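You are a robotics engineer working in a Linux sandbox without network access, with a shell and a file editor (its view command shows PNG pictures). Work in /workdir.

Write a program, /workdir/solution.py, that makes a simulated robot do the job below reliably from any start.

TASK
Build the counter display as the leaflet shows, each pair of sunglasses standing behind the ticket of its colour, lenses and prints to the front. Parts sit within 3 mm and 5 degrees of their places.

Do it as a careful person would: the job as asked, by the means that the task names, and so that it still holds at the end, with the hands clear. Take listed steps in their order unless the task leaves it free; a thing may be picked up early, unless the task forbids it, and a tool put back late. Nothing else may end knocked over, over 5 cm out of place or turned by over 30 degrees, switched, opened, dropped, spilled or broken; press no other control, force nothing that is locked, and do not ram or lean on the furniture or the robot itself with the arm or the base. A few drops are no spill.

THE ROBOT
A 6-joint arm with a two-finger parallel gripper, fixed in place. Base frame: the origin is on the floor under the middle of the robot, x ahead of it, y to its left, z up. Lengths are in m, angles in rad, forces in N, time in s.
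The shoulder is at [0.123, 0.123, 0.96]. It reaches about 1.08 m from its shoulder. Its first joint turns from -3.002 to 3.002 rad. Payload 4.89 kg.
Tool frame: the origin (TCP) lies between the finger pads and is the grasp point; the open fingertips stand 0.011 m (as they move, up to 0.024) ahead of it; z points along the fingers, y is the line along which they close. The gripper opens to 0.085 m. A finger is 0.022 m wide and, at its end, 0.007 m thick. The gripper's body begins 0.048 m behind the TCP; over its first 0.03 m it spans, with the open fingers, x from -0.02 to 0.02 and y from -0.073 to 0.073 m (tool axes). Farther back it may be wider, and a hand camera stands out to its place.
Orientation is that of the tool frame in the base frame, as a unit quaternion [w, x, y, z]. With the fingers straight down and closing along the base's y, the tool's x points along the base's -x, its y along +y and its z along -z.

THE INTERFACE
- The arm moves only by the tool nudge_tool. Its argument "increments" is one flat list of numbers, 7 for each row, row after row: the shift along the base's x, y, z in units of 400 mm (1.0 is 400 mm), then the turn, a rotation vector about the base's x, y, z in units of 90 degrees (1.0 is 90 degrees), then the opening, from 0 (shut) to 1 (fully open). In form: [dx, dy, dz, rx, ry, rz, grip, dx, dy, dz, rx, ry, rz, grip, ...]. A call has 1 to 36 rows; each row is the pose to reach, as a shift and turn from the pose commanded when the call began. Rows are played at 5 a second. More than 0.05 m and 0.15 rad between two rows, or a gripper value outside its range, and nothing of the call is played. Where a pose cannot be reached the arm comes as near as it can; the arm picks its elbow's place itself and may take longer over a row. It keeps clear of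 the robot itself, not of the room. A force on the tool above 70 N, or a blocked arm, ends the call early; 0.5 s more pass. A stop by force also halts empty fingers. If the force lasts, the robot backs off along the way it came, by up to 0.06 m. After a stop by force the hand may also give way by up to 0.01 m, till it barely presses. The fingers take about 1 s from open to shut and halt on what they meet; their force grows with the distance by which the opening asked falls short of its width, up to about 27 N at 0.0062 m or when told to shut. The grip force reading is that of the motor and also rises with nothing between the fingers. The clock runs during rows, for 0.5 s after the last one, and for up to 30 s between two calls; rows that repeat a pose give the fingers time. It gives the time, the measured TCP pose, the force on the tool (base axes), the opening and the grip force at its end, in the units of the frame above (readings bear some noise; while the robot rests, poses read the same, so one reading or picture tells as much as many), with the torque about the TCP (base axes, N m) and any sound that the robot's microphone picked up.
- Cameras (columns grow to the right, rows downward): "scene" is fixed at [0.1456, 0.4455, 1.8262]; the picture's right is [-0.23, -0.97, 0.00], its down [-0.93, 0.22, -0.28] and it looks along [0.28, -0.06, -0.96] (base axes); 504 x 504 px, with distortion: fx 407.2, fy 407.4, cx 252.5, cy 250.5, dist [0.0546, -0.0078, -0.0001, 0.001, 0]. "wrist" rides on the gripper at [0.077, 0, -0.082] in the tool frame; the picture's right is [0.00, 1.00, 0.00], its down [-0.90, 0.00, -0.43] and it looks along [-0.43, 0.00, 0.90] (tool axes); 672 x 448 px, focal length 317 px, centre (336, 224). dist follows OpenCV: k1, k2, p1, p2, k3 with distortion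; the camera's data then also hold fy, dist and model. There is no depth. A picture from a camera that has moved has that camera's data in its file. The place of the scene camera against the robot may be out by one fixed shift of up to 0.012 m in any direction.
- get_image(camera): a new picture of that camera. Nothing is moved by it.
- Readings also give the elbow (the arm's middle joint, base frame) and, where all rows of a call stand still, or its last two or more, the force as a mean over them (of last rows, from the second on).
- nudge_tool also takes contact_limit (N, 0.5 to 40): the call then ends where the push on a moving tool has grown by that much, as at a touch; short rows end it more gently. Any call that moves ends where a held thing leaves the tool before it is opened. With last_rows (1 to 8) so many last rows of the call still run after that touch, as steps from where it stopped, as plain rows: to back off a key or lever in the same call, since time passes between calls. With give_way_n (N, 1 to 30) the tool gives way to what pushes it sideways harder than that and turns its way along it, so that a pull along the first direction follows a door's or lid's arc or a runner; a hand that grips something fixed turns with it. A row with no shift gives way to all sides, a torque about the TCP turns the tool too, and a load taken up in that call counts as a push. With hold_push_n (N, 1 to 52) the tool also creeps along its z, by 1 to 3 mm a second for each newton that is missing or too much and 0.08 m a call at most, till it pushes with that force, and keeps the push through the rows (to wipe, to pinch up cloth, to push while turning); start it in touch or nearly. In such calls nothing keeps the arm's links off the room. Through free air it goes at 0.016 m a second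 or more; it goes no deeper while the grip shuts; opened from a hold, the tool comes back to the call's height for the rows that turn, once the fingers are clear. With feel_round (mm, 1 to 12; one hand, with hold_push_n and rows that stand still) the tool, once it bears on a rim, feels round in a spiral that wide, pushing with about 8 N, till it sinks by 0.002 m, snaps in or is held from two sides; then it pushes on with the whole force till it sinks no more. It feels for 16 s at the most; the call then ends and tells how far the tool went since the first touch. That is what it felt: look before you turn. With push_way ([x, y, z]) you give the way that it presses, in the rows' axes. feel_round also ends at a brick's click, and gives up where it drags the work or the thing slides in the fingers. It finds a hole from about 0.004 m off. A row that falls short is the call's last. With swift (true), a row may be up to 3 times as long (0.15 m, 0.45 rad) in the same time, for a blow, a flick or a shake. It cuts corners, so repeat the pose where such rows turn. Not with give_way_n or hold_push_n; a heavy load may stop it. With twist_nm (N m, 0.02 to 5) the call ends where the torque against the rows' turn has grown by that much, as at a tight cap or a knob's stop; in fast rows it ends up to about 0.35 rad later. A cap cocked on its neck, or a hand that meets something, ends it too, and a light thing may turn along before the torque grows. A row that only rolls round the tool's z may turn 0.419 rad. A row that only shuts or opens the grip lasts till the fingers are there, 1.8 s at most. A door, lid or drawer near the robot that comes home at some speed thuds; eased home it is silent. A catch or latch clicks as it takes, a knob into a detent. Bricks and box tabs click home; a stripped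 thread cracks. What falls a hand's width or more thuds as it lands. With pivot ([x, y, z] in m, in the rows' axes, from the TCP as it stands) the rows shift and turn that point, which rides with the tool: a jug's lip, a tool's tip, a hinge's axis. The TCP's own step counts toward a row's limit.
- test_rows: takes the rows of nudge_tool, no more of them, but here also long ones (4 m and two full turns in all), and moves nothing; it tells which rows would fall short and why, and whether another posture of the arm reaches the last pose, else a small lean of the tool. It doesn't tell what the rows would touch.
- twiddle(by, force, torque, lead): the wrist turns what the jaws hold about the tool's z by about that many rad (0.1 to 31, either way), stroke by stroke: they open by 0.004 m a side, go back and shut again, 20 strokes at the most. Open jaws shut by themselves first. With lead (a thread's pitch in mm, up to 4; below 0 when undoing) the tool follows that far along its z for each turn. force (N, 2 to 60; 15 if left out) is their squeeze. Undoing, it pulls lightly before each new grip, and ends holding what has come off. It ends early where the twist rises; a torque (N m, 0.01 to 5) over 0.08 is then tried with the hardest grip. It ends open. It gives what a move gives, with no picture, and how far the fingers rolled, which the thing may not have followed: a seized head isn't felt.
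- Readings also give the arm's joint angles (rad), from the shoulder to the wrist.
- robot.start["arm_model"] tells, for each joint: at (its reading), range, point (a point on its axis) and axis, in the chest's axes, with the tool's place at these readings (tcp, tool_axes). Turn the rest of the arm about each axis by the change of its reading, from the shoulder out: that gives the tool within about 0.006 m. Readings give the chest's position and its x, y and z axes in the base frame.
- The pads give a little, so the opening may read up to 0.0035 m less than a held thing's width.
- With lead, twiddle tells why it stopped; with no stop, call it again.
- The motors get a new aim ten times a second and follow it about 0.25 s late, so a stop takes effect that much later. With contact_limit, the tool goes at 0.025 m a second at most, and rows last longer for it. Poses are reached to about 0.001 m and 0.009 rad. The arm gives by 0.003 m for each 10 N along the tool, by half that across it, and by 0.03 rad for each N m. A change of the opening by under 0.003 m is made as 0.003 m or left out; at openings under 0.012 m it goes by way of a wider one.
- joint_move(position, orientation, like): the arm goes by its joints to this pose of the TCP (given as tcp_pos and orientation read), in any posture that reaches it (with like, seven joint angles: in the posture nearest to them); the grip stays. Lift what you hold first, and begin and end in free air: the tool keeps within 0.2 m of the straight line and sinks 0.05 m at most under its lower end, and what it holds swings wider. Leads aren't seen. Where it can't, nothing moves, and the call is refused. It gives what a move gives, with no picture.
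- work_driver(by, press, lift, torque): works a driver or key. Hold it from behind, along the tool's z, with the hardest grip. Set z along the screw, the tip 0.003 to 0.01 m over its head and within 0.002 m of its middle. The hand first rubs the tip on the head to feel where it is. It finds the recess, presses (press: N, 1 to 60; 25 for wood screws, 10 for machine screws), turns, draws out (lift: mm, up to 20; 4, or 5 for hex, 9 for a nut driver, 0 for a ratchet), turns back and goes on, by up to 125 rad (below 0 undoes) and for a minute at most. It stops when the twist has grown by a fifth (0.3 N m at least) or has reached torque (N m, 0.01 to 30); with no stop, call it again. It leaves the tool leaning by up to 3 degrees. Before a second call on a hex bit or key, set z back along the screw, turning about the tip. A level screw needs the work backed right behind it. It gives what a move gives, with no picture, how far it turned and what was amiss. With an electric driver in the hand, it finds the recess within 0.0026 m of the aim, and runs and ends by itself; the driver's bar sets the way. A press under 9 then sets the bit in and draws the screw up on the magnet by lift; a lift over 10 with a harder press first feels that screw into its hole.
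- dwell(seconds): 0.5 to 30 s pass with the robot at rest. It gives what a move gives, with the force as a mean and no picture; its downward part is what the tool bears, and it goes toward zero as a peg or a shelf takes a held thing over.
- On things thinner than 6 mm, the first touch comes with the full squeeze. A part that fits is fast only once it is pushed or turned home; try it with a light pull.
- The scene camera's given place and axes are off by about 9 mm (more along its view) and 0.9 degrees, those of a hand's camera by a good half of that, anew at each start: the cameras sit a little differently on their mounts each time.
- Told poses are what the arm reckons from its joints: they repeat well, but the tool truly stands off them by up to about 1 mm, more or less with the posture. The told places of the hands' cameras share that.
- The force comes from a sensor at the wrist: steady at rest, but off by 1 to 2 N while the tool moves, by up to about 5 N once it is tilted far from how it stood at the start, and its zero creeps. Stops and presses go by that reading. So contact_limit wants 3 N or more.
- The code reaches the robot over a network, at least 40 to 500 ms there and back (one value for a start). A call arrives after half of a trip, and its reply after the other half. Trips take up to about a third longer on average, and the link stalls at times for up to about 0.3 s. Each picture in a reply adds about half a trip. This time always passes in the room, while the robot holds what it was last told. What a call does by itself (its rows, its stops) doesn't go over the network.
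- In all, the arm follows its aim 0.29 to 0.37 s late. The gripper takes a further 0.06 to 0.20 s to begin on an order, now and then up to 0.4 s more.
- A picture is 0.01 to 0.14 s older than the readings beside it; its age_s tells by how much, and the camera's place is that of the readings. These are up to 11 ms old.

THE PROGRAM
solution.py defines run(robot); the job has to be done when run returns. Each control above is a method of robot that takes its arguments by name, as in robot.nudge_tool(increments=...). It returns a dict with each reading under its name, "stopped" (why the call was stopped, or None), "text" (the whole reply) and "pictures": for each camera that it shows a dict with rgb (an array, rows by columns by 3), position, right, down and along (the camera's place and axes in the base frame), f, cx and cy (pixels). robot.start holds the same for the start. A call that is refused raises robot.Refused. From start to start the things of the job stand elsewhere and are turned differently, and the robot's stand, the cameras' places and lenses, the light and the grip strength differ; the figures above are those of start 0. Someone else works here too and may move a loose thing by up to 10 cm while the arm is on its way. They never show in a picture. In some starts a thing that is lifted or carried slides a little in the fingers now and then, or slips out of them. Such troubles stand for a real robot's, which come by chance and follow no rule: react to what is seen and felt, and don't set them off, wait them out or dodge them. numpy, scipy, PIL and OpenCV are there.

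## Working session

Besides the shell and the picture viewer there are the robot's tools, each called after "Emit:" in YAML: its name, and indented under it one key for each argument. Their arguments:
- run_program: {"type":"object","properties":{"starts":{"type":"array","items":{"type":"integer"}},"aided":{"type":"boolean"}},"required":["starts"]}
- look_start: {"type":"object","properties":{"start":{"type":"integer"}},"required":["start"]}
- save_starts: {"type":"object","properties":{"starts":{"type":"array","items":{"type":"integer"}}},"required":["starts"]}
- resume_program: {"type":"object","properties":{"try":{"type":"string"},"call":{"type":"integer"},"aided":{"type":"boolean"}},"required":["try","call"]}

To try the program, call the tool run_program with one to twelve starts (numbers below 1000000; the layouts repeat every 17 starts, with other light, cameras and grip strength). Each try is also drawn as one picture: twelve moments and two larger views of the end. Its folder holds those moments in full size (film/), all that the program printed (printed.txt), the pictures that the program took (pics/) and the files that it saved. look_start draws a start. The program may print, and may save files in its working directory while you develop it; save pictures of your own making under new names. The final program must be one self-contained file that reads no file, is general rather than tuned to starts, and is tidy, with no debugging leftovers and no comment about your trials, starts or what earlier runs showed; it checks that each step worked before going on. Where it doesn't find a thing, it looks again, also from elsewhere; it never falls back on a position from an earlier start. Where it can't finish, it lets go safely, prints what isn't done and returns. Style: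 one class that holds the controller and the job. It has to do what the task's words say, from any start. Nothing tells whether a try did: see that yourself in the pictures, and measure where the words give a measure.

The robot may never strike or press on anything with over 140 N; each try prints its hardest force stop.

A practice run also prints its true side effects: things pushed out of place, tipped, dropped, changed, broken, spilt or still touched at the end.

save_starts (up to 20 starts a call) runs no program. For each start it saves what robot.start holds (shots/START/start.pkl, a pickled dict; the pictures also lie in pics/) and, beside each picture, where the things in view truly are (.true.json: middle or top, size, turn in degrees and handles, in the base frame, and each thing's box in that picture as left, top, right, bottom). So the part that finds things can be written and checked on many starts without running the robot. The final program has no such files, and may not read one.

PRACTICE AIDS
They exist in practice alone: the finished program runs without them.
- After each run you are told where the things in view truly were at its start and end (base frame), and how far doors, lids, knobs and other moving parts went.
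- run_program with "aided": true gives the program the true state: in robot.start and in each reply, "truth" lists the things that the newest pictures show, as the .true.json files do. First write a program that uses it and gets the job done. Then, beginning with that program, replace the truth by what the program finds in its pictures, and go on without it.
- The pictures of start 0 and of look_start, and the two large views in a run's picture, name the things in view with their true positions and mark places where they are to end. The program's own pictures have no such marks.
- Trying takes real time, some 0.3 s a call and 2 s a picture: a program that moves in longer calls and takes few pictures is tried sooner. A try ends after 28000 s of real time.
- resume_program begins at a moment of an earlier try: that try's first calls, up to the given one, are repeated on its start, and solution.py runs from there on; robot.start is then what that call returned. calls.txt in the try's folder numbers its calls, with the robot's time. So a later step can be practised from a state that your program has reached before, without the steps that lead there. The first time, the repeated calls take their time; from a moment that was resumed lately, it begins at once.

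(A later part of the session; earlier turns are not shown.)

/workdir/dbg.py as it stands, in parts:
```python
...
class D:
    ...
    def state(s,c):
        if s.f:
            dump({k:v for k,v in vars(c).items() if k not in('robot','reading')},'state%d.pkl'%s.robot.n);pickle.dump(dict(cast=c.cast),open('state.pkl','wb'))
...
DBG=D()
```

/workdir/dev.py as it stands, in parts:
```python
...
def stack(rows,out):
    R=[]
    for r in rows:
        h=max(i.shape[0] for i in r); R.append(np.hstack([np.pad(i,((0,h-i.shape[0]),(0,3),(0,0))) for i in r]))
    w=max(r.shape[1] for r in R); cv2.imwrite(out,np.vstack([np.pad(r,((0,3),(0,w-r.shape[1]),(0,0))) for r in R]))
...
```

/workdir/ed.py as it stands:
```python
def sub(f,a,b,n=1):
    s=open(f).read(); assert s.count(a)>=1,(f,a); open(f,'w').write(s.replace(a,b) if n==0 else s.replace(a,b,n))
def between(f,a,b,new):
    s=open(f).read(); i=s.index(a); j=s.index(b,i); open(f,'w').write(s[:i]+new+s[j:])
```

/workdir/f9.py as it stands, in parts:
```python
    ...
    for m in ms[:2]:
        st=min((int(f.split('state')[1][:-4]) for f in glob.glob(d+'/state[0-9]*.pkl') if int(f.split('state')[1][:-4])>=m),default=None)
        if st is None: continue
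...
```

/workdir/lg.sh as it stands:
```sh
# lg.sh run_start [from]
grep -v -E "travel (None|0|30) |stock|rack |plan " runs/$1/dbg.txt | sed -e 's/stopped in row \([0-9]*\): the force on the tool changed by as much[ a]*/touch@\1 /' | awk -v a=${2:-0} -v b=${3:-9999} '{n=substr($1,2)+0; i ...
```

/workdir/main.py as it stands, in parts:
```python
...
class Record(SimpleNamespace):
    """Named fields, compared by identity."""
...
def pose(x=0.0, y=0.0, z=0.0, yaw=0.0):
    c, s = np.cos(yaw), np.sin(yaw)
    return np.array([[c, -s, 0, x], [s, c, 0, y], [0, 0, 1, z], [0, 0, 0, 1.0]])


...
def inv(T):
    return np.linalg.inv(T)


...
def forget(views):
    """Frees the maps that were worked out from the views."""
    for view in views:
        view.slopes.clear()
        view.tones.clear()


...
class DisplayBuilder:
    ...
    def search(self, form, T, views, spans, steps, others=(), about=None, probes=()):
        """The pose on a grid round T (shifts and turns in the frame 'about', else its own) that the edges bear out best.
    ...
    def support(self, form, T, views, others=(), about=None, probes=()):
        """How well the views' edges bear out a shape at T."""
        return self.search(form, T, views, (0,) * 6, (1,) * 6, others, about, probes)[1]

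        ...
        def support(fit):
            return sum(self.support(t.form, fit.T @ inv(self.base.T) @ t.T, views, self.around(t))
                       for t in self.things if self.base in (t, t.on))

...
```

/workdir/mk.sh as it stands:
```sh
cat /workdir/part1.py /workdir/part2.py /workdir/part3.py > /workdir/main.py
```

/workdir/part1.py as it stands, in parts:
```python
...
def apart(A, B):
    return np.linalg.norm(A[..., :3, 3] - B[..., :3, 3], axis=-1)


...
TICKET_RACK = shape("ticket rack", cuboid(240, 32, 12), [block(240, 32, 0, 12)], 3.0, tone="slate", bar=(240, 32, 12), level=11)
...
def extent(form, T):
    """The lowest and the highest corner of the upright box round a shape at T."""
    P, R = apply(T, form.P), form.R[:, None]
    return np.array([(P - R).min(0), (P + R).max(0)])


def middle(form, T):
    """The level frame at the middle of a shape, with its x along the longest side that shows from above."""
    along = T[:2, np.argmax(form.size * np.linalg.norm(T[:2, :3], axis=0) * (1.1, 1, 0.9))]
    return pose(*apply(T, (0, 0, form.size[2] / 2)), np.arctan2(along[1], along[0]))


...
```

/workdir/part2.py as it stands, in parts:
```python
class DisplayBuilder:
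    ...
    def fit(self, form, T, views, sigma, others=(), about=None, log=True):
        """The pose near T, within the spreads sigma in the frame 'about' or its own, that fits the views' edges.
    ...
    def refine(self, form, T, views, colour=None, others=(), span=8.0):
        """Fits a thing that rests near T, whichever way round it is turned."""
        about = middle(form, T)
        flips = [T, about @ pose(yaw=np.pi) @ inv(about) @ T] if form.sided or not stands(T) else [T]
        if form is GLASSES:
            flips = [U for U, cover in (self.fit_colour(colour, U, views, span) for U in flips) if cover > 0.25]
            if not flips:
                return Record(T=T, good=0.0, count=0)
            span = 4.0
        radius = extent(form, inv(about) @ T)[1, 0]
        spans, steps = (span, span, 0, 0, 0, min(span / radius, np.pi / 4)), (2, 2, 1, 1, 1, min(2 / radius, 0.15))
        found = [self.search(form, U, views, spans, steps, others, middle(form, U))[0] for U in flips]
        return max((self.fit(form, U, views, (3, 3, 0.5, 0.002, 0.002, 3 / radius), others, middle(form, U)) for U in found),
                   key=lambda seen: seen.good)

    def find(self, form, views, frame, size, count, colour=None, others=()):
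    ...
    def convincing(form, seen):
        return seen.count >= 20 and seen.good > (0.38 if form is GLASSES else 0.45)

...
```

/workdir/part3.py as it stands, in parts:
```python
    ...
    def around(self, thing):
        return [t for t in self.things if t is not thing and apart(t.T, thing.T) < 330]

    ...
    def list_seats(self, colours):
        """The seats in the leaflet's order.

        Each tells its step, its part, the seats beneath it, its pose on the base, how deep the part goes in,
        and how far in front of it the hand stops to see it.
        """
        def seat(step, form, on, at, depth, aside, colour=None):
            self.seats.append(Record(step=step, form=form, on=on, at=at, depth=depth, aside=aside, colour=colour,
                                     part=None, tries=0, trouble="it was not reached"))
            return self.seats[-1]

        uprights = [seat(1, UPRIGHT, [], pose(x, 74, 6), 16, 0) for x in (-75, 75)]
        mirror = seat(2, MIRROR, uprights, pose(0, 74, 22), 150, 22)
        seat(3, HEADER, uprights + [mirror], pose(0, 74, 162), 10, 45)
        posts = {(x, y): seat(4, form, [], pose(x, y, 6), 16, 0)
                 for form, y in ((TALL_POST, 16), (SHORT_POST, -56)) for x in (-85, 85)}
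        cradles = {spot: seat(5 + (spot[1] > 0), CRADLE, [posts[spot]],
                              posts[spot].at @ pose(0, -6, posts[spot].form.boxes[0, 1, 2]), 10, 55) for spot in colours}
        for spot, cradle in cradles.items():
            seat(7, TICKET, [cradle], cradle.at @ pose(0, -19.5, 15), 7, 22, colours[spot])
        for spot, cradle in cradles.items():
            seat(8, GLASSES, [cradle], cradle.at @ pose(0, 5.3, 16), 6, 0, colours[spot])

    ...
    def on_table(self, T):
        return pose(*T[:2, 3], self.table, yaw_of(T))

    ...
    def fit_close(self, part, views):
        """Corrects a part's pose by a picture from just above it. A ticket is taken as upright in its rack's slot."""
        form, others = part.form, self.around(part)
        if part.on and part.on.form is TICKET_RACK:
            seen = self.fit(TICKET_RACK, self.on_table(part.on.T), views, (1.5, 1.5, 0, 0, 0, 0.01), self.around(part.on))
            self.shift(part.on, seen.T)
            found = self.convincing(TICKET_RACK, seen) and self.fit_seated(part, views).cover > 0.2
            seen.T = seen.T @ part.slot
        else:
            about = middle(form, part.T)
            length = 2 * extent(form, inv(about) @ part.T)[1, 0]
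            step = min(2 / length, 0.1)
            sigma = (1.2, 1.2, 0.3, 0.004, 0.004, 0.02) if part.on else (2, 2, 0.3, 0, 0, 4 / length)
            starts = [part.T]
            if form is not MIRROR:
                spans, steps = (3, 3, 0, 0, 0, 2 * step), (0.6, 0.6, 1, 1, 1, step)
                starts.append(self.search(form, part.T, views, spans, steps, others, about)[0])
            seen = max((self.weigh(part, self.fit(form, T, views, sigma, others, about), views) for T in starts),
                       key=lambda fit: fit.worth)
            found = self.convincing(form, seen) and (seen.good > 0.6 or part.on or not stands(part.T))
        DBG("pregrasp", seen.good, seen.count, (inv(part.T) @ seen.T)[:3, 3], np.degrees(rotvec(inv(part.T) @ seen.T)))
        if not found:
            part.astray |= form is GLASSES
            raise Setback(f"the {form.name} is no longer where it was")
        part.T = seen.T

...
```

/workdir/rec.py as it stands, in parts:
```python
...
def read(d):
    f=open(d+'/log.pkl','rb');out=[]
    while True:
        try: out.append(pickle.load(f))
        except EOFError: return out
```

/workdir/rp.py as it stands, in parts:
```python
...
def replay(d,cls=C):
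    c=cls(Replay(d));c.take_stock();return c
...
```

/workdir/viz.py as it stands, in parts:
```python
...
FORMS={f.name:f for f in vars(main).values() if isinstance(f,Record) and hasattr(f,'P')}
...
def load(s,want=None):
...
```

```bash
cd /workdir && cat rec.py | head -40; cat viz.py | head -50; cat dbg.py
```

```text
import pickle,sys
class Rec:
    def __init__(s,robot): s._r=robot; s.start=robot.start; s.Refused=robot.Refused; s.f=open('log.pkl','wb'); pickle.dump(('start',{},robot.start),s.f); s.n=0
    def __getattr__(s,name):
        def call(**kw):
            r=getattr(s._r,name)(**kw); s.n+=1; pickle.dump((name,kw,r),s.f); s.f.flush(); return r
        return call
def read(d):
    f=open(d+'/log.pkl','rb');out=[]
    while True:
        try: out.append(pickle.load(f))
        except EOFError: return out
import sys,pickle,glob,numpy as np,cv2
import main,rec
from main import *
from dev import stack
np.set_printoptions(suppress=True,precision=2,linewidth=200)
FORMS={f.name:f for f in vars(main).values() if isinstance(f,Record) and hasattr(f,'P')}
class R: pass
def rundir(s): return s if '/' in str(s) else sorted(glob.glob('runs/*_start%s'%s))[-1]
def load(s,want=None):
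    d=rundir(s);L=rec.read(d);r=R();r.start=L[0][2];c=DisplayBuilder(r);V={}
    for n,(name,kw,res) in enumerate(L[1:],1):
        if name=='get_image':
            if want is None or n in want:
                cam=kw['camera'];V[n]=c.make_view(res['pictures'][cam],cam=='wrist');V[n].n=n
        elif 'tcp_pos' in res: c.take_reading(res)
    F=[];f=open(d+'/fits.pkl','rb')
    try:
        while True: F.append(pickle.load(f))
    except EOFError: pass
    c.eye=F[-1]['eye'];c.table=740.
    try: c.cast=pickle.load(open(d+'/state.pkl','rb'))['cast']
    except Exception: pass
    return c,V,F,L
def overlay(c,v,items,s=2,crop=None):
    im=cv2.resize(np.clip(v.rgb[...,::-1]*min(2,215/np.percentile(v.rgb,97)),0,255).astype(np.uint8),None,fx=s,fy=s,interpolation=cv2.INTER_CUBIC);U=[np.zeros((0,2))]
    for k,(m,T,others) in enumerate(items):
        uv=c.visible(v,m,T,others).uv
        U.append(uv)
        for p in uv: cv2.circle(im,tuple(np.clip(np.round(((p+.5)*s-.5)*16),-99999,99999).astype(int)),12,[(0,0,255),(0,255,0),(255,0,255),(255,255,0)][k%4],-1,cv2.LINE_AA,4)
    U=np.vstack(U)
    if crop is not None and len(U):
        a=(np.maximum(U.min(0)-crop,0)*s).astype(int);b=((U.max(0)+crop)*s).astype(int);im=im[a[1]:b[1],a[0]:b[0]]
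    im=np.ascontiguousarray(im[::-1,::-1]);cv2.putText(im,str(v.n),(3,14),0,.5,(0,255,255));return im
def items(F,n,only=None):
    return [(f.get('mouth') or FORMS[f['form']],f['T'],[Record(form=FORMS[a],T=T) for a,T in f['others']]) for f in F if f['n']==n and f['views'][-1]==n and (only is None or only in f['form'])]
if __name__=='__main__':
    # viz.py start scale percol n n n ...   (n:form crops to that form; n: draws nothing)
    s,per=float(sys.argv[2]),int(sys.argv[3]);specs=[a.split(':') for a in sys.argv[4:]]
    c,V,F,L=load(sys.argv[1],{int(a[0]) for a in specs})
    ims=[overlay(c,V[int(a[0])],items(F,int(a[0]),(a[1] or '-') if len(a)>1 else None),s,25 if len(a)>1 else None) for a in specs]
    stack([ims[i:i+per] for i in range(0,len(ims),per)],'v/a.png')
import numpy as np,pickle,time,io
def forms():
    import main
    return {f.name:f for f in vars(main).values() if isinstance(f,main.Record) and hasattr(f,'P')}
def dump(obj,path):
    F={id(f):n for n,f in forms().items()}
    p=pickle.Pickler(open(path,'wb'));p.persistent_id=lambda o:F.get(id(o));p.dump(obj)
def load(path):
    F=forms();u=pickle.Unpickler(open(path,'rb'));u.persistent_load=lambda n:F[n];return u.load()
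class D:
    f=None;robot=None;fits=None;echo=False
    def start(s,robot): s.f=open('dbg.txt','w');s.robot=robot;s.fits=open('fits.pkl','wb');s.t=time.time()
    def fmt(s,x):
        if isinstance(x,np.ndarray): return '['+' '.join(s.fmt(v) for v in x)+']'
        if isinstance(x,(list,tuple)): return '('+' '.join(s.fmt(v) for v in x)+')'
        if isinstance(x,(float,np.floating)): return ('%.2f'%x if abs(x)<10 else '%.1f'%x)
        return str(x)
    def __call__(s,*a):
        t='#%d '%(s.robot.n if s.robot else 0)+' '.join(s.fmt(x) for x in a)
        if s.f: s.f.write(t+'\n');s.f.flush()
        if s.echo: print(t)
    def move(s,c,goal,options):
        r=c.reading
        snd=[l[:90] for l in r['text'].split('\n') if 'reach' in l or 'sound' in l or 'heard' in l]
        if r['stopped'] or snd: s('  move',str(r['stopped'])[:60],c.tool[:3,3]-goal[:3,3],'gap',c.gap,'F',c.force,snd)
    def view(s,c,v): v.n=s.robot.n if s.robot else 0
    def state(s,c):
        if s.f:
            dump({k:v for k,v in vars(c).items() if k not in('robot','reading')},'state%d.pkl'%s.robot.n);pickle.dump(dict(cast=c.cast),open('state.pkl','wb'))
    def fit(s,c,form,res,views,others):
        if s.fits: pickle.dump(dict(n=s.robot.n,form=form.name,T=res.T,good=res.good,count=res.count,eye=c.eye,views=[v.n for v in views],others=[(o.form.name,o.T) for o in others]),s.fits);s.fits.flush()
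DBG=D()
```

```bash
cd /workdir && python3 viz.py runs/060_start145 1.2 2 123:header 127:header 265:header 269:header && python3 - <<'E'
import rec,numpy as np
L=rec.read('runs/060_start145')
for n in (119,123,127,265,269):
    tr=L[n][2].get('truth') or []
    tr=tr['things'] if isinstance(tr,dict) else tr
    print(n,[ (t['centre'],t['yaw']) for t in tr if 'header' in t['name']])
import pickle
f=open('runs/060_start145/fits.pkl','rb')
try:
    while True:
        e=pickle.load(f)
        if e['form']=='header' and e['n'] in(123,127,265,269): print(e['n'],np.round(e['T'][:3,3],1),round(e['good'],2),e['count'])
except EOFError: pass
E
```

```text
119 []
123 []
127 []
265 []
269 []
123 [448.1 421.5 739.3] 0.0 356
123 [512.2 431.1 739.1] 0.71 319
127 [511.9 430.9 738.7] 0.9 211
127 [513.  429.6 738.7] 0.85 226
265 [513.9 429.3 739.5] 0.55 356
265 [517.5 425.5 739.2] 0.78 356
269 [517.3 425.7 739.2] 0.8 211
269 [517.3 425.7 739.2] 0.8 211
```

View /workdir/v/a.png

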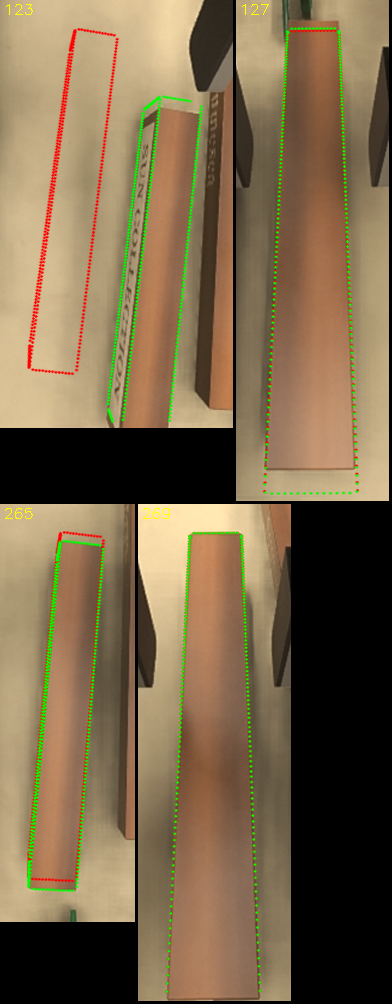

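```bash
cd /workdir && sh lg.sh 060_start145 509 556 | cut -c1-200; python3 - <<'E'
import rec,numpy as np,pickle
f=open('runs/060_start145/fits.pkl','rb')
try:
    while True:
        e=pickle.load(f)
        if e['form']=='ticket rack' and e['n']>470 and e['n']<600: print(e['n'],np.round(e['T'][:3,3],1),round(e['good'],2),e['count'])
except EOFError: pass
L=rec.read('runs/060_start145')
for n in (482,511,515,558):
    tr=L[n][2].get('truth') or []
    tr=tr['things'] if isinstance(tr,dict) else tr
    print(n,[ (t['name'],t['centre'],t['yaw']) for t in tr if 'ticket' in t['name']])
E
```

```text
#509 base 0.92 250 [0.08 0.18 0.28] -0.01
#509 placed cradle 1329 (0.87 0.73 [-0.56 -0.12 0.32] [-0.19 -0.02 -0.15]) (0.87 0.73 [-0.56 -0.12 0.32] [-0.19 -0.02 -0.15])
#509 placed ticket 271 (0.93 0.59 [-0.48 0.17 -1.01] [0.12 -0.00 -0.80]) (0.95 0.58 [-0.39 0.33 -1.15] [0.59 -0.27 -1.10])
#509 ===== ticket yellow [85.0 -81.5 57.0]
#513 lettering ticket yellow 62.2 15.5 True
#513 grasp 7.02 [0.00 0.00 39.4] 0.00 25.0
#515 pregrasp 0.83 156 [0.00 0.00 0.00] [0.00 0.00 -0.00]
#518 gripped 2.70 3.00 [1.00 0.90 -0.20] [0.21 -0.31 -0.11]
#519 anchor 0.56 55 [-1.25 -0.33 -0.00] -0.00
#521 held ticket  (0.08 0.78 [-0.00 0.18 -0.03] 0.00) 
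#521 NOTE inward 45.2 [0.00 79.8 0.00]
#524 held ticket  (0.08 0.43 [-0.03 -0.06 -0.01] -0.00) (0.25 0.43 [-0.03 0.35 10.0] 0.01) 
#526 held ticket  (0.08 0.45 [-0.03 -0.09 -0.02] -0.00) (0.29 0.32 [-0.02 0.06 9.98] -0.00) 
#526 base 0.91 69 [-0.61 -0.11 -0.37] 0.06
#526 carrier cradle 0.88 543 [0.10 0.54 -0.52] [-0.19 0.03 0.14]
#528 align [0.26 0.03 0.10]
#529 insert (0 0) 6.10 [0.70 1.40 0.10] [0.09 -0.13 6.11]
#535 base 0.85 225 [-0.44 -0.03 0.35] 0.01
#535 placed cradle 1277 (0.86 0.71 [0.47 0.19 -0.01] [-0.23 0.03 0.32]) (0.86 0.71 [0.47 0.19 -0.01] [-0.23 0.03 0.32])
#535 placed ticket 283 (0.59 0.41 [1.43 -0.29 -0.25] [0.32 0.22 -0.14]) (0.95 0.55 [4.09 -0.33 3.64] [0.39 -12.7 -0.28])
#535 NOTE askew
#535 SETBACK the ticket does not sit right
#535 ===== ticket yellow [85.0 -81.5 57.0]
#535 grasp 7.39 [0.00 0.00 39.4] 0.00 25.0
#537 pregrasp 0.95 184 [0.33 0.58 -0.17] [-0.20 -0.03 -0.16]
#540 gripped 2.70 3.00 [0.50 1.70 0.80] [-0.03 0.40 -0.35]
#541 anchor 0.91 88 [-0.81 0.33 0.18] 0.03
#543 held ticket  (0.30 0.90 [-0.04 0.24 -0.08] 0.02) 
#545 held ticket  (0.34 0.90 [0.08 0.18 0.24] 0.01) 
#547 held ticket  (0.34 0.99 [0.08 0.18 0.18] 0.02) 
#547 base 1.00 89 [0.26 -0.06 -0.82] -0.03
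#547 carrier cradle 0.81 591 [0.11 0.65 0.02] [-0.26 -0.01 0.24]
#549 align [-0.10 0.07 0.25]
#550 insert (0 0) 6.45 [0.40 1.20 0.60] [0.65 0.08 6.45]
#556 base 0.93 303 [-0.01 0.44 0.18] -0.01
#556 placed cradle 1321 (0.93 0.74 [0.23 0.42 0.44] [-0.12 -0.02 0.07]) (0.93 0.74 [0.23 0.42 0.44] [-0.12 -0.02 0.07])
#556 placed ticket 279 (0.94 0.57 [-0.13 0.17 -0.41] [0.10 0.02 -0.03]) (0.94 0.57 [-0.14 0.19 -0.43] [0.22 0.03 -0.06])
#556 ===== ticket pink [-85.0 -9.50 107.0]
482 [370.7 396.9 739.2] 0.94 270
486 [369.9 396.4 739.3] 0.95 113
511 [370.1 396.1 739.5] 0.69 240
511 [366.4 401.  739.2] 0.79 246
511 [258.6 507.8 739.2] 0.37 234
515 [365.7 400.3 739.3] 0.83 156
558 [367.5 399.8 739.1] 0.92 178
562 [367.3 399.1 739.3] 0.79 153
588 [370.9 396.8 739.2] 0.93 266
592 [370.6 396.6 739.3] 0.89 88
482 [('blue ticket', [0.392, 0.375, 0.757], -45.0), ('yellow ticket', [0.349, 0.417, 0.757], -45.0), ('pink ticket', [0.307, 0.459, 0.757], -45.0), ('green ticket', [0.435, 0.333, 0.757], -45.0)]
511 [('blue ticket', [0.434, 0.597, 0.809], -49.0), ('yellow ticket', [0.349, 0.417, 0.757], -45.0), ('pink ticket', [0.307, 0.459, 0.757], -45.0), ('green ticket', [0.435, 0.333, 0.757], -45.0)]
515 [('blue ticket', [0.434, 0.597, 0.809], -49.0), ('yellow ticket', [0.349, 0.417, 0.757], -45.0), ('pink ticket', [0.307, 0.459, 0.757], -45.0), ('green ticket', [0.435, 0.333, 0.757], -45.0)]
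558 [('blue ticket', [0.434, 0.597, 0.809], -49.0), ('yellow ticket', [0.548, 0.469, 0.809], -48.0), ('pink ticket', [0.307, 0.459, 0.757], -45.0), ('green ticket', [0.435, 0.333, 0.757], -45.0)]
```

```bash
cd /workdir && python3 viz.py runs/060_start145 1.6 3 "511:ticket rack" "558:ticket rack" "515:ticket rack"; grep -h "moved?" runs/0[3-6]*/dbg.txt | awk '{d=$NF; if (d<12) print}' | cut -c1-80 | sort -k3 | head -50
```

```text
#572 moved? base None 0.37 686 ()
#267 moved? cradle None 0.15 670 (87.9)
#252 moved? cradle None 0.21 670 (61.7)
#265 moved? header None 0.55 356 0.78 7.71
#121 moved? mirror stand None 0.37 185 ()
#170 moved? mirror stand None 0.39 218 (0.43)
#168 moved? mirror stand None 0.42 181 ()
#110 moved? mirror stand None 0.44 185 ()
#549 moved? sunglasses pink 0.24 600 ()
#696 moved? sunglasses pink 0.30 691 ()
#45 moved? sunglasses pink 0.33 648 0.44 1.98
#694 moved? sunglasses pink 0.34 674 ()
#698 moved? sunglasses pink 0.35 652 (24.8)
#3 moved? sunglasses yellow 0.00 0 ()
#5 moved? sunglasses yellow 0.00 0 ()
#505 moved? sunglasses yellow 0.00 0 ()
#7 moved? sunglasses yellow 0.00 0 ()
#9 moved? sunglasses yellow 0.00 0 ()
#507 moved? sunglasses yellow 0.00 0 (80.7)
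#535 moved? sunglasses yellow 0.31 685 (53.3)
#529 moved? sunglasses yellow 0.32 640 ()
#531 moved? sunglasses yellow 0.32 642 ()
#517 moved? sunglasses yellow 0.32 656 ()
#533 moved? sunglasses yellow 0.32 662 ()
#513 moved? sunglasses yellow 0.33 656 ()
#521 moved? sunglasses yellow 0.34 579 ()
#519 moved? sunglasses yellow 0.35 712 ()
#523 moved? sunglasses yellow 0.35 801 ()
#509 moved? sunglasses yellow 0.36 657 ()
#511 moved? ticket rack None 0.69 240 0.79 5.82
```

View /workdir/v/a.png

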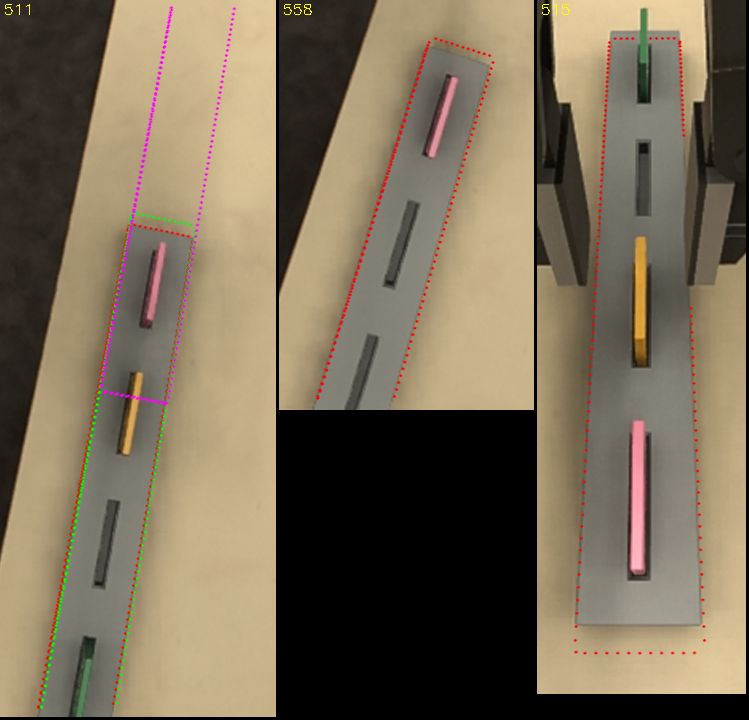

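```bash
cd /workdir && sed -n 306,424p part2.py
```

```text
        return Record(**dict(vars(view), rgb=image, smooth=image, slopes={}))

    def visible(self, view, form, T, others=()):
        """The edge points of a shape at T that a view shows, with their pixels and normals."""
        camera = self.camera(view)
        M = inv(camera) @ T
        P, D = outline(form, inv(M)[:3, 3])
        C = apply(M, P)
        uv = pixels(view, C)
        along = pixels(view, apply(M, P + D)) - uv
        length = np.linalg.norm(along, axis=1)
        ok = (C[:, 2] > 20) & in_picture(view, uv) & (length * C[:, 2] / view.f > 0.15)
        screens = [(T, form.screens, -0.25), (view.tool, view.hand, 1.5)]
        for U, boxes, margin in screens + [(thing.T, thing.form.boxes, 0.5) for thing in others]:
            back = inv(U)
            ok[ok] = ~hidden(apply(back, camera[:3, 3]), apply(back @ T, P[ok]), boxes, margin)
        return Record(P=P[ok], uv=uv[ok], normal=along[ok, ::-1] * (-1, 1) / length[ok, None], length=length[ok])

    def search(self, form, T, views, spans, steps, others=(), about=None, probes=()):
        """The pose on a grid round T (shifts and turns in the frame 'about', else its own) that the edges bear out best.

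        With probes, which are such shifts and turns, the edges that they would move count most.
        """
        about = T if about is None else about
        axes = [np.arange(-round(a / b), round(a / b) + 1) * b if a else [0] for a, b in zip(spans, steps)]
        poses = about @ twist(np.array(list(itertools.product(*axes)))) @ inv(about) @ T
        total, count = np.zeros(len(poses)), 0
        for view in views:
            edges = self.visible(view, form, T, others)
            if len(edges.P) < 5:
                continue
            worth = np.ones(len(edges.P))
            if len(probes):
                moved = [self.project(view, about @ twist(probe) @ inv(about) @ T, edges.P)[0] - edges.uv for probe in probes]
                worth = edges.length * np.clip(abs((moved * edges.normal).sum(-1)).max(0) / 2, 0.1, 1)
            P, normal, worth = (a[::len(a) // 160 + 1] for a in (edges.P, edges.normal, worth))
            M = (inv(self.camera(view)) @ poses).astype(np.float32)
            C = P.astype(np.float32) @ M[:, :3, :3].transpose(0, 2, 1) + M[:, None, :3, 3]
            blur = float(np.clip(round(0.9 * steps[0] * view.f / np.median(C[0, :, 2])) / 2, 1, 6))
            weights = np.c_[normal[:, 0] ** 2, 2 * normal[:, 0] * normal[:, 1], normal[:, 1] ** 2].astype(np.float32)
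            S = sample(slopes(view, blur), pixels(view, C))
            across = np.maximum((S * weights).sum(-1), 0)
            strength = np.sqrt(np.maximum(2 * across - S[..., 0] - S[..., 2], 0))
            total += (strength / (strength + 0.08)) @ worth
            count += worth.sum()
        return (poses[np.argmax(total)], total.max() / count) if count else (T, 0.0)

    def support(self, form, T, views, others=(), about=None, probes=()):
        """How well the views' edges bear out a shape at T."""
        return self.search(form, T, views, (0,) * 6, (1,) * 6, others, about, probes)[1]

    def adjust(self, sightings, sigma, reaches=(3, 2, 2, 1.5)):
        """Fits x, of spread sigma, so that shapes lie on the pictures' edges.

        A sighting holds a view, a shape, the shape's pose in that camera's frame as a function of x,
        and the things that may hide it.
        """
        sigma = np.add(sigma, 1e-6)
        x = np.zeros(len(sigma))
        for reach in reaches:
            rows = []
            for view, form, place, others in sightings:
                edges = self.visible(view, form, self.camera(view) @ place(x), others)
                if len(edges.P):
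                    offset, strength = edge_offsets(view, edges.uv, edges.normal, reach)
                    nudged = np.array([place(x + e) for e in np.diag(sigma * 1e-3)])
                    moved = pixels(view, edges.P @ nudged[:, :3, :3].transpose(0, 2, 1) + nudged[:, None, :3, 3]) - edges.uv
                    rows.append(np.c_[-offset, ramp(strength, 0.02, 0.1), (moved * edges.normal).sum(2).T / 1e-3])
            if not rows:
                return Record(x=x, good=0.0, count=0)
            rows = np.vstack(rows)
            r, trust, J, u = rows[:, 0], rows[:, 1], rows[:, 2:], np.zeros(len(x))
            for _ in range(4):
                w = trust / (1 + ((r + J @ u) / (0.3 * reach)) ** 2) ** 2
                H = (J.T * w) @ J + np.eye(len(x))
                u = -np.linalg.solve(H, J.T @ (w * r) + x / sigma)
            x, r = x + u * sigma, r + J @ u
        return Record(x=x, good=np.mean((abs(r) < 0.47 * reach) & (trust > 0.2)), count=len(r))

    def fit(self, form, T, views, sigma, others=(), about=None, log=True):
        """The pose near T, within the spreads sigma in the frame 'about' or its own, that fits the views' edges.

        The mirror's ends are too faint to tell its place along its width; its stand and its grooves tell that.
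        """
        about = T if about is None else about
        sigma = np.multiply(sigma, (form is not MIRROR, 1, 1, 1, 1, 1))
        rest = inv(about) @ T
        scale = np.clip(0.8 * views[-1].f / apart(self.camera(views[-1]), T @ pose(z=form.size[2])), 1, 1.6)
        result = self.adjust([(view, form, lambda x, M=inv(self.camera(view)) @ about: M @ twist(x) @ rest, others)
                              for view in views], sigma, np.array([3, 2, 2, 1.5]) * scale)
        result.T = about @ twist(result.x) @ rest
        log and DBG.fit(self, form, result, views, others)
        return result

    def fit_free(self, thing, T, views, scales=(1, 1)):
        """Fits a thing in all six freedoms, beginning at T with steps of so many mm."""
        form, others, half = thing.form, self.around(thing), pose(z=thing.form.size[2] / 2)
        plain = [self.in_colour(view, thing.colour) for view in views]
        steps = np.r_[1, 1, 1, [2 / np.hypot(*np.delete(form.size, k)) for k in range(3)]]
        spans = np.minimum(5 * steps, (3, 3, 3, 0.2, 0.2, 0.2))
        for scale, freedoms in itertools.product(scales, ((0, 2, 4), (1, 2, 3), (0, 1, 5))):
            T = self.search(form, T, plain, scale * spans * np.isin(range(6), freedoms), scale * steps, others, T @ half)[0]
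        return self.weigh(thing, self.fit(form, T, views, steps, others, T @ half), views)

    def weigh(self, thing, seen, views):
        """Adds to a fit how well the views bear it out, and spoils it where the thing's colour is missing."""
        form, others = thing.form, self.around(thing)
        plain = [self.in_colour(view, thing.colour) for view in views if thing.colour]
        seen.worth = self.support(form, seen.T, views + plain, others)
        if thing.colour:
            core = np.array([0, 0, form.size[2] / 2])
            inside = [core + (self.visible(v, form, seen.T, others).P - core) * (0.7 if form is TICKET else 1) for v in views]
            shown = [sample(self.tone(v, thing.colour), self.project(v, seen.T, P)[0]) for v, P in zip(views, inside)]
            seen.cover = max(tone.sum() / (len(tone) + 10) for tone in shown)
            if seen.cover < 0.2:
                seen.good = seen.worth = 0.0
        return seen

    def fit_colour(self, colour, T, views, span):
```

```bash
cd /workdir && cat > w3.py <<'E'
import sys,glob,numpy as np
from viz import *
from multiprocessing import Pool
def one(d):
    out=[]
    F=[];f=open(d+'/fits.pkl','rb')
    try:
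        while True: F.append(pickle.load(f))
    except EOFError: pass
    best={}
    for e in F:
        if e['form'] in('header','ticket rack','post rack','mirror stand','cradle') and len(e['views'])==1 and e['n']>45 and e['good']>0.6 and abs(e['T'][2,3]-740)<3 and e['T'][2,2]>0.99:
            k=(e['n'],e['form'],tuple((e['T'][:2,3]/40).round()))
            if k not in best or e['good']>best[k]['good']: best[k]=e
    c,V,_,L=load(d,{e['views'][0] for e in best.values()})
    for e in best.values():
        form=FORMS[e['form']];c.eye=e['eye'];v=[V[e['views'][0]]];others=[Record(form=FORMS[a],T=T) for a,T in e['others']];pr=[(2,0,0,0,0,0)]
        r=[]
        for off in (0,7):
            T0=e['T']@pose(off)
            T,w=c.search(form,T0,v,(14,0,0,0,0,0),(1,)*6,others,None,pr)
            r+=[(inv(e['T'])@T)[0,3],w-c.support(form,T0,v,others,None,pr)]
        out.append((d[5:],e['n'],e['form'],e['good'],*r));forget(v)
    return out
if __name__=='__main__':
    R=sum(Pool(4).map(one,sorted(glob.glob('runs/059_*')+glob.glob('runs/060_*'))),[])
    print(len(R))
    for r in R:
        if abs(r[4])>2.1: print(r[0],r[1],r[2],np.round(r[3:],2))
    for f in('header','ticket rack','post rack','mirror stand','cradle'):
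        g=np.array([r[7] for r in R if r[2]==f and abs(r[6])<1.6]);print(f,len(g),sum(r[2]==f for r in R),np.percentile(g,[2,10,50,90]))
E
nproc; time python3 w3.py 2>&1 | tail -60
```

```text
2
674
059_start119 127 header [ 0.97 -4.    0.01  2.    0.  ]
059_start119 146 header [ 0.97 -4.    0.01  7.    0.  ]
059_start119 461 ticket rack [0.72 4.   0.18 4.   0.24]
059_start129 126 header [ 0.95 -3.    0.01  5.    0.  ]
059_start131 123 header [ 1.   -6.    0.01  2.    0.01]
059_start132 127 header [ 0.96 -4.    0.    1.    0.22]
059_start134 128 header [ 0.94 -5.    0.01  1.    0.  ]
059_start135 125 header [ 0.99 -5.    0.02  1.    0.2 ]
059_start136 130 header [ 0.98 -5.    0.01  1.    0.01]
059_start136 148 header [ 0.98 -5.    0.02  1.    0.01]
059_start137 143 header [ 0.69 13.    0.07 21.    0.07]
060_start135 122 header [ 0.97 -5.    0.02  1.    0.34]
060_start135 394 ticket rack [0.65 5.   0.09 5.   0.06]
060_start138 136 header [ 0.84 -4.    0.01  7.    0.  ]
060_start139 128 header [ 0.98 -6.    0.01  1.    0.01]
060_start139 147 post rack [  0.68 -10.     0.09  -0.     0.24]
060_start140 136 header [  0.84 -14.     0.26  15.     0.02]
060_start140 435 ticket rack [ 0.73 -3.    0.05 -3.    0.1 ]
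060_start140 439 ticket rack [ 0.81 -3.    0.22 -3.    0.26]
060_start141 128 header [ 0.98 -4.    0.01  0.    0.01]
060_start142 127 header [ 0.82 -4.    0.   -0.    0.01]
060_start143 133 header [ 0.96 -4.    0.01  4.    0.01]
060_start144 126 header [ 0.98 -3.    0.    3.    0.01]
060_start145 123 header [ 0.71 -7.    0.2  -7.    0.23]
060_start145 127 header [ 0.9   8.    0.23  7.   -0.  ]
060_start145 273 header [ 0.98  4.    0.01 10.    0.01]
060_start145 511 ticket rack [ 0.79 -6.    0.1  -6.    0.14]
060_start145 515 ticket rack [0.83 6.   0.29 6.   0.12]
060_start145 558 ticket rack [0.92 4.   0.04 4.   0.12]
060_start145 562 ticket rack [0.79 4.   0.19 4.   0.35]
060_start146 143 post rack [ 0.69 -8.    0.1  -7.    0.27]
header 54 70 [0.01 0.02 0.26 0.35]
ticket rack 159 171 [0.07 0.09 0.21 0.41]
post rack 76 79 [0.06 0.17 0.25 0.33]
mirror stand 33 33 [0.12 0.18 0.21 0.44]
cradle 320 321 [0.22 0.37 0.48 0.57]
real	0m22.348s
user	0m35.009s
sys	0m7.048s
```

```bash
cd /workdir && python3 viz.py runs/059_start119 1 3 "461:ticket rack" && cp v/a.png v/a1.png; python3 viz.py runs/060_start135 1 3 "394:ticket rack" && cp v/a.png v/a2.png; python3 viz.py runs/060_start140 1 3 "435:ticket rack" "439:ticket rack" "136:header" && cp v/a.png v/a3.png;  python3 viz.py runs/060_start139 1 3 "147:post rack" && cp v/a.png v/a4.png; python3 viz.py runs/060_start146 1 3 "143:post rack" && cp v/a.png v/a5.png; python3 - <<'E'
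import cv2
from dev import stack
I=[cv2.imread('v/a%d.png'%i) for i in range(1,6)]
stack([I[:3],I[3:]],'v/a.png')
E
```

```text
(no output)
```

View /workdir/v/a.png

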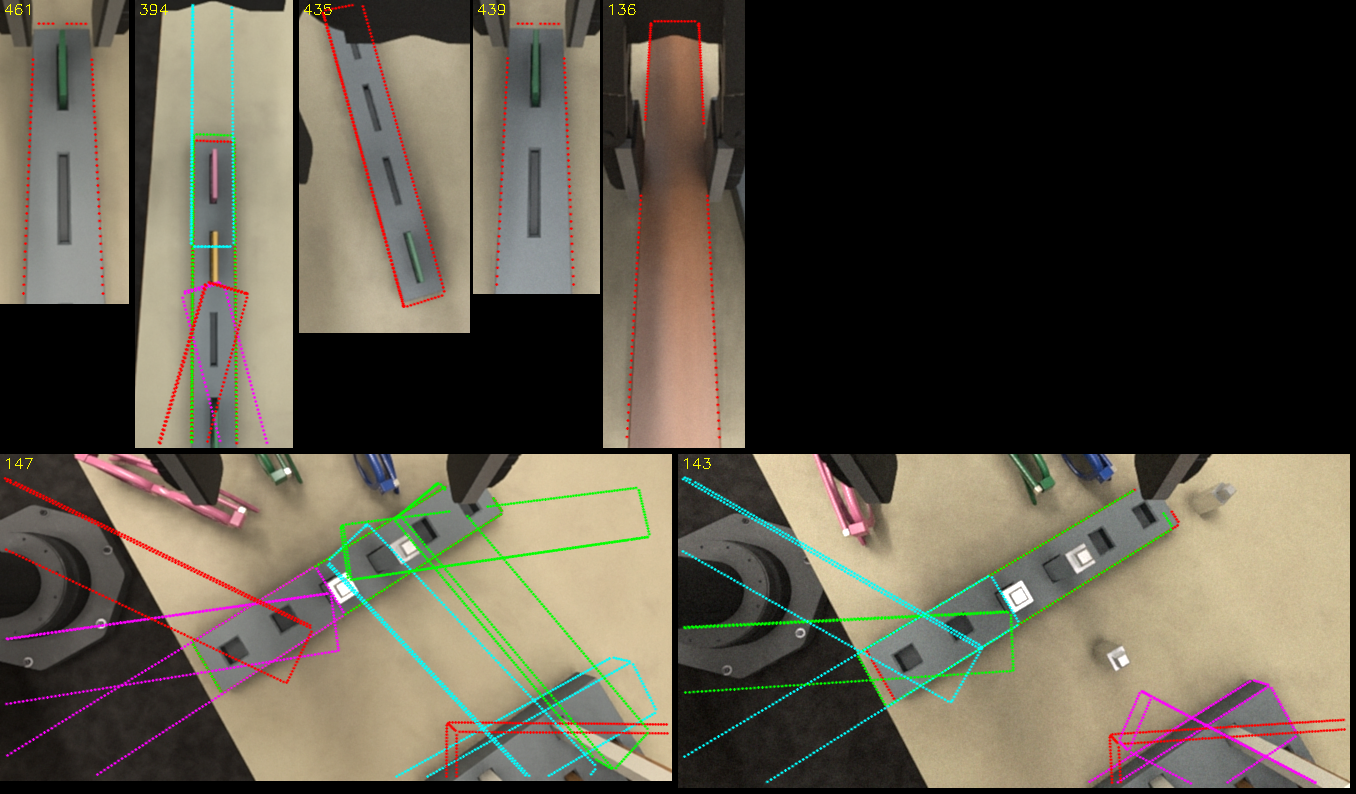

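```bash
cd /workdir && cat > e13.py <<'E'
from ed import *
sub('part3.py','cradle.at @ pose(0, 5.3, 16), 6, 0','cradle.at @ pose(0, 5.7, 16), 6, 0')
sub('part2.py','''    def fit_free(self, thing''','''    def fit_ends(self, form, seen, views, sigma, others):
        """Fits a long thing on the table anew if its ends, which count little beside its sides, show elsewhere along it."""
        about, probes = middle(form, seen.T), [(2, 0, 0, 0, 0, 0)]
        if extent(form, inv(about) @ seen.T)[1, 0] > 75 and self.convincing(form, seen):
            T, worth = self.search(form, seen.T, views, (14, 0, 0, 0, 0, 0), (1,) * 6, others, about, probes)
            far = apart(T, seen.T)
            if far > 1.5 and worth > self.support(form, seen.T, views, others, about, probes) + 0.03 + 0.005 * far:
                DBG("NOTE ends", form.name, far, seen.good, worth - self.support(form, seen.T, views, others, about, probes))
                return self.fit(form, T, views, sigma, others, middle(form, T))
        return seen

    def fit_free(self, thing''')
sub('part2.py','''        return max((self.fit(form, U, views, (3, 3, 0.5, 0.002, 0.002, 3 / radius), others, middle(form, U)) for U in found),
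                   key=lambda seen: seen.good)
''','''        sigma = (3, 3, 0.5, 0.002, 0.002, 3 / radius)
        fits = [self.fit(form, U, views, sigma, others, middle(form, U)) for U in found]
        return max((self.fit_ends(form, seen, views, sigma, others) for seen in fits), key=lambda seen: seen.good)
''')
sub('part3.py','''            seen = self.fit(TICKET_RACK, self.on_table(part.on.T), views, (1.5, 1.5, 0, 0, 0, 0.01), self.around(part.on))
''','''            sigma, others = (1.5, 1.5, 0, 0, 0, 0.01), self.around(part.on)
            seen = self.fit(TICKET_RACK, self.on_table(part.on.T), views, sigma, others)
            seen = self.fit_ends(TICKET_RACK, seen, views, sigma, others)
''')
sub('part3.py','''                       key=lambda fit: fit.worth)
            found = self.convincing(form, seen) and (seen.good > 0.6''','''                       key=lambda fit: fit.worth)
            if not part.on:
                seen = self.fit_ends(form, seen, views, sigma, others)
            found = self.convincing(form, seen) and (seen.good > 0.6''')
E
python3 e13.py && sh mk.sh && grep -n "def middle" -A8 part1.py; ls *.py | grep -i -E "^(ts|off|rp|tl)"; head -30 off.py; head -30 rp.py
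```

```text
314:def middle(form, T):
315-    """The level frame at the middle of a shape, with its x along the longest side that shows from above."""
316-    along = T[:2, np.argmax(form.size * np.linalg.norm(T[:2, :3], axis=0) * (1.1, 1, 0.9))]
317-    return pose(*apply(T, (0, 0, form.size[2] / 2)), np.arctan2(along[1], along[0]))
318-
319-
320-def resting(form, R):
321-    """The pose in which a shape, turned by R, rests on the origin."""
322-    low, high = extent(form, R)
off.py
rp.py
tl.py
ts.py
import pickle,json,time,glob,numpy as np,cv2
from main import *
import rec
np.set_printoptions(suppress=True,precision=2,linewidth=200)
class R: pass
def open_run(d):
    L=rec.read(d);r=R();r.start=L[0][2];c=DisplayBuilder(r);V=[]
    for n,(name,kw,res) in enumerate(L[1:],1):
        if name=='get_image':
            cam=kw['camera'];v=c.make_view(res['pictures'][cam],cam=='wrist');v.n=n;V.append(v)
        elif 'tcp_pos' in res: c.take_reading(res)
    return c,V,L
def draw(c,v,items,s=3,pad=25,others=()):
    im=cv2.resize(np.clip(v.rgb[...,::-1]*min(2,200/np.percentile(v.rgb,97)),0,255).astype(np.uint8),None,fx=s,fy=s,interpolation=cv2.INTER_CUBIC);U=[np.zeros((0,2))]
    for m,T in items:
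        uv=c.visible(v,m,T,others)[1] if hasattr(m,'P') else pixels(v,apply(inv(c.camera(v))@T,m))
        U.append(uv)
        for p in uv: cv2.circle(im,tuple(np.clip(np.round(((p+.5)*s-.5)*16),-99999,99999).astype(int)),int(5*s),(0,0,255),-1,cv2.LINE_AA,4)
    U=np.vstack(U)
    if len(U) and pad is not None:
        a=(np.maximum(U.min(0)-pad,0)*s).astype(int);b=((U.max(0)+pad)*s).astype(int);im=im[a[1]:b[1],a[0]:b[0]]
    return np.ascontiguousarray(im[::-1,::-1])
from dev import stack
def survey_run(s,pre='006'):
    d=glob.glob('runs/*_start%d'%s);d=[x for x in d if glob.glob(x+'/cal.pkl')][-1]
    c,V,L=open_run(d);c.eye,B,c.heading=pickle.load(open(d+'/cal.pkl','rb'));c.table=B[2,3]
    return c,V,B,pose(*B[:3,3],c.heading-np.pi/2)
def u8(v,g=1): return np.ascontiguousarray(np.clip(v.rgb[::-1,::-1,::-1]*g,0,255).astype(np.uint8))
def orth(c,v,T,plane,k,xr,yr,s=4,grid=10):
    xs=np.arange(xr[0],xr[1],1/s);ys=np.arange(yr[1],yr[0],-1/s)
# rp.py runs... : replay stock-taking from the log, print margins of the finds
import sys,glob,pickle,time,numpy as np,main,dbg
from main import *
class Replay:
    class Refused(Exception): pass
    def __init__(s,d):
        s.f=open(d+'/log.pkl','rb');s.start=pickle.load(s.f)[2];s.last=s.start;s.n=0
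    def next_picture(s):
        while True:
            a,k,r=pickle.load(s.f);s.n+=1
            if a=='get_image': return r
            s.last=r
class C(DisplayBuilder):
    def travel(s,*a,**k): pass
    def move(s,*a,**k): return True
    def look(s,*a,**k):
        r=s.robot.next_picture();s.take_reading(s.robot.last)
        return s.make_view(r['pictures']['wrist'],True)
def replay(d,cls=C):
    c=cls(Replay(d));c.take_stock();return c
if __name__=='__main__':
    class D(C):
        def find(s,form,views,frame,size,count,colour=None,others=()):
            found=[]
            for T,score in s.bars(form,views,[s.tone(v,colour or form.tone) for v in views],frame,size,count+8):
                if score>0.15 and len(found)<count+2 and not any(overlap(form,T,o) for o in others):
                    seen=s.refine(form,T,s.best_views(views,form,T),colour,others)
                    if form.name in WATCH: print('   ',form.name,(inv(frame)@seen.T)[:2,3].round(),'score %.2f good %.2f n %d'%(score,seen.good,seen.count))
                    if s.convincing(form,seen): found.append(thing_at(form,seen.T,colour,worth=seen.good*score))
            kept=[]
```

```bash
cd /workdir && cat > w4.py <<'E'
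import sys,glob,io,contextlib,numpy as np,dbg,rp
from main import *
from multiprocessing import Pool
def one(d):
    buf=io.StringIO();dbg.DBG.echo=True
    try:
        with contextlib.redirect_stdout(buf): c=rp.replay(d)
    except BaseException as e: return d+' ERR '+repr(e)
    old=dbg.load(sorted(glob.glob(d+'/state[0-9]*.pkl'),key=lambda p:int(p.split('state')[-1][:-4]))[0])['things']
    worst=max((min(apart(t.T,o.T) for o in old if o.form is t.form and o.colour==t.colour),t.form.name) for t in c.things)
    return '%s %d %.1f %s | %s'%(d[5:],len(c.things),*worst,' ; '.join(l[13:] for l in buf.getvalue().split('\n') if 'NOTE ends' in l)[:150])
if __name__=='__main__':
    for r in Pool(2).imap(one,sorted(glob.glob('runs/059_*')+glob.glob('runs/060_*'))): print(r,flush=True)
E
time OMP_NUM_THREADS=1 python3 w4.py
```

```text
059_start119 24 0.0 upright | 
059_start125 24 0.0 upright | 
059_start129 24 0.0 upright | post rack 14.0 0.52 0.11
059_start131 24 0.0 upright | 
059_start132 24 0.0 upright | 
runs/059_start133 ERR AttributeError("'Replay' object has no attribute 'get_image'")
059_start134 24 0.0 upright | 
059_start135 24 0.0 upright | 
059_start136 24 0.0 upright | 
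059_start137 24 0.0 upright | 
060_start135 24 0.0 upright | 
060_start138 24 0.0 upright | 
060_start139 24 0.0 upright | 
060_start140 24 0.0 upright | 
060_start141 24 0.0 upright | 
060_start142 24 0.0 upright | 
060_start143 24 0.0 upright | 
060_start144 24 0.0 upright | 
060_start145 24 0.0 upright | 
060_start146 24 0.0 upright | 
real	4m2.439s
user	7m16.271s
sys	0m4.068s
```

```bash
cd /workdir; for i in 1 2 3; do cp part$i.py p${i}_v16.py; done; head -24 runs/059_start133/dbg.txt | cut -c1-160; grep -c scene runs/05[2-9]*/calls.txt 2>/dev/null | head -3; for d in runs/0[4-6]*_start*; do n=$(ls $d/pics 2>/dev/null | grep -c "scene.png"); [ "$n" -gt 1 ] && echo $d $n; done
```

```text
#1 travel None 0 42.0 [60.0 60.0]
#3 travel None 0 42.0 [60.0 60.0]
#5 travel None 0 42.0 [60.0 60.0]
#7 travel None 0 22.3 [60.0 40.3]
#9 travel None 0 15.9 [40.9 34.3]
#11 travel None 0 17.6 [33.8 44.1]
#13 travel None 0 18.5 [43.2 36.5]
#15 travel None 0 22.6 [37.1 60.0]
#17 travel None 0 42.0 [60.0 60.0]
#19 travel None 0 42.0 [60.0 60.0]
#21 travel None 0 35.1 [60.0 53.1]
#23 travel None 0 27.2 [52.6 45.2]
#25 travel None 0 20.3 [45.8 38.3]
#27 travel None 0 8.16 [38.2 60.0]
#30 travel None 0 9.54 [60.0 29.5]
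#33 travel None 0 42.0 [60.0 60.0]
#35 travel None 0 19.7 [60.0 46.0]
#37 plan (blue yellow pink green) [[-0.07 0.09] [0.05 -0.13] [0.13 0.08] [-0.11 -0.03]]
#37 travel 0 0 28.5 [46.5 60.0]
#39 travel None 0 42.0 [60.0 60.0]
#41 travel None 0 42.0 [60.0 60.0]
#43 travel None 0 42.0 [60.0 60.0]
#45 travel None 0 42.0 [60.0 60.0]
#47 travel None 0 42.0 [60.0 60.0]
runs/052_start103/calls.txt:0
runs/052_start109/calls.txt:0
runs/052_start113/calls.txt:0
runs/059_start133 2
```

```bash
cd /workdir && python3 - <<'E'
import cv2,glob
from dev import stack
P=sorted(glob.glob('runs/059_start133/pics/*.png'))[:12]
print([p.split('/')[-1] for p in P])
I=[cv2.resize(cv2.imread(p),None,fx=.6,fy=.6) for p in P if '000_wrist' not in p]
stack([I[:4],I[4:8],I[8:]],'v/a.png')
E
```

```text
['000_scene.png', '000_wrist.png', '004_wrist.png', '006_wrist.png', '009_wrist.png', '011_wrist.png', '014_wrist.png', '016_wrist.png', '019_wrist.png', '021_scene.png', '024_wrist.png', '026_wrist.png']
```

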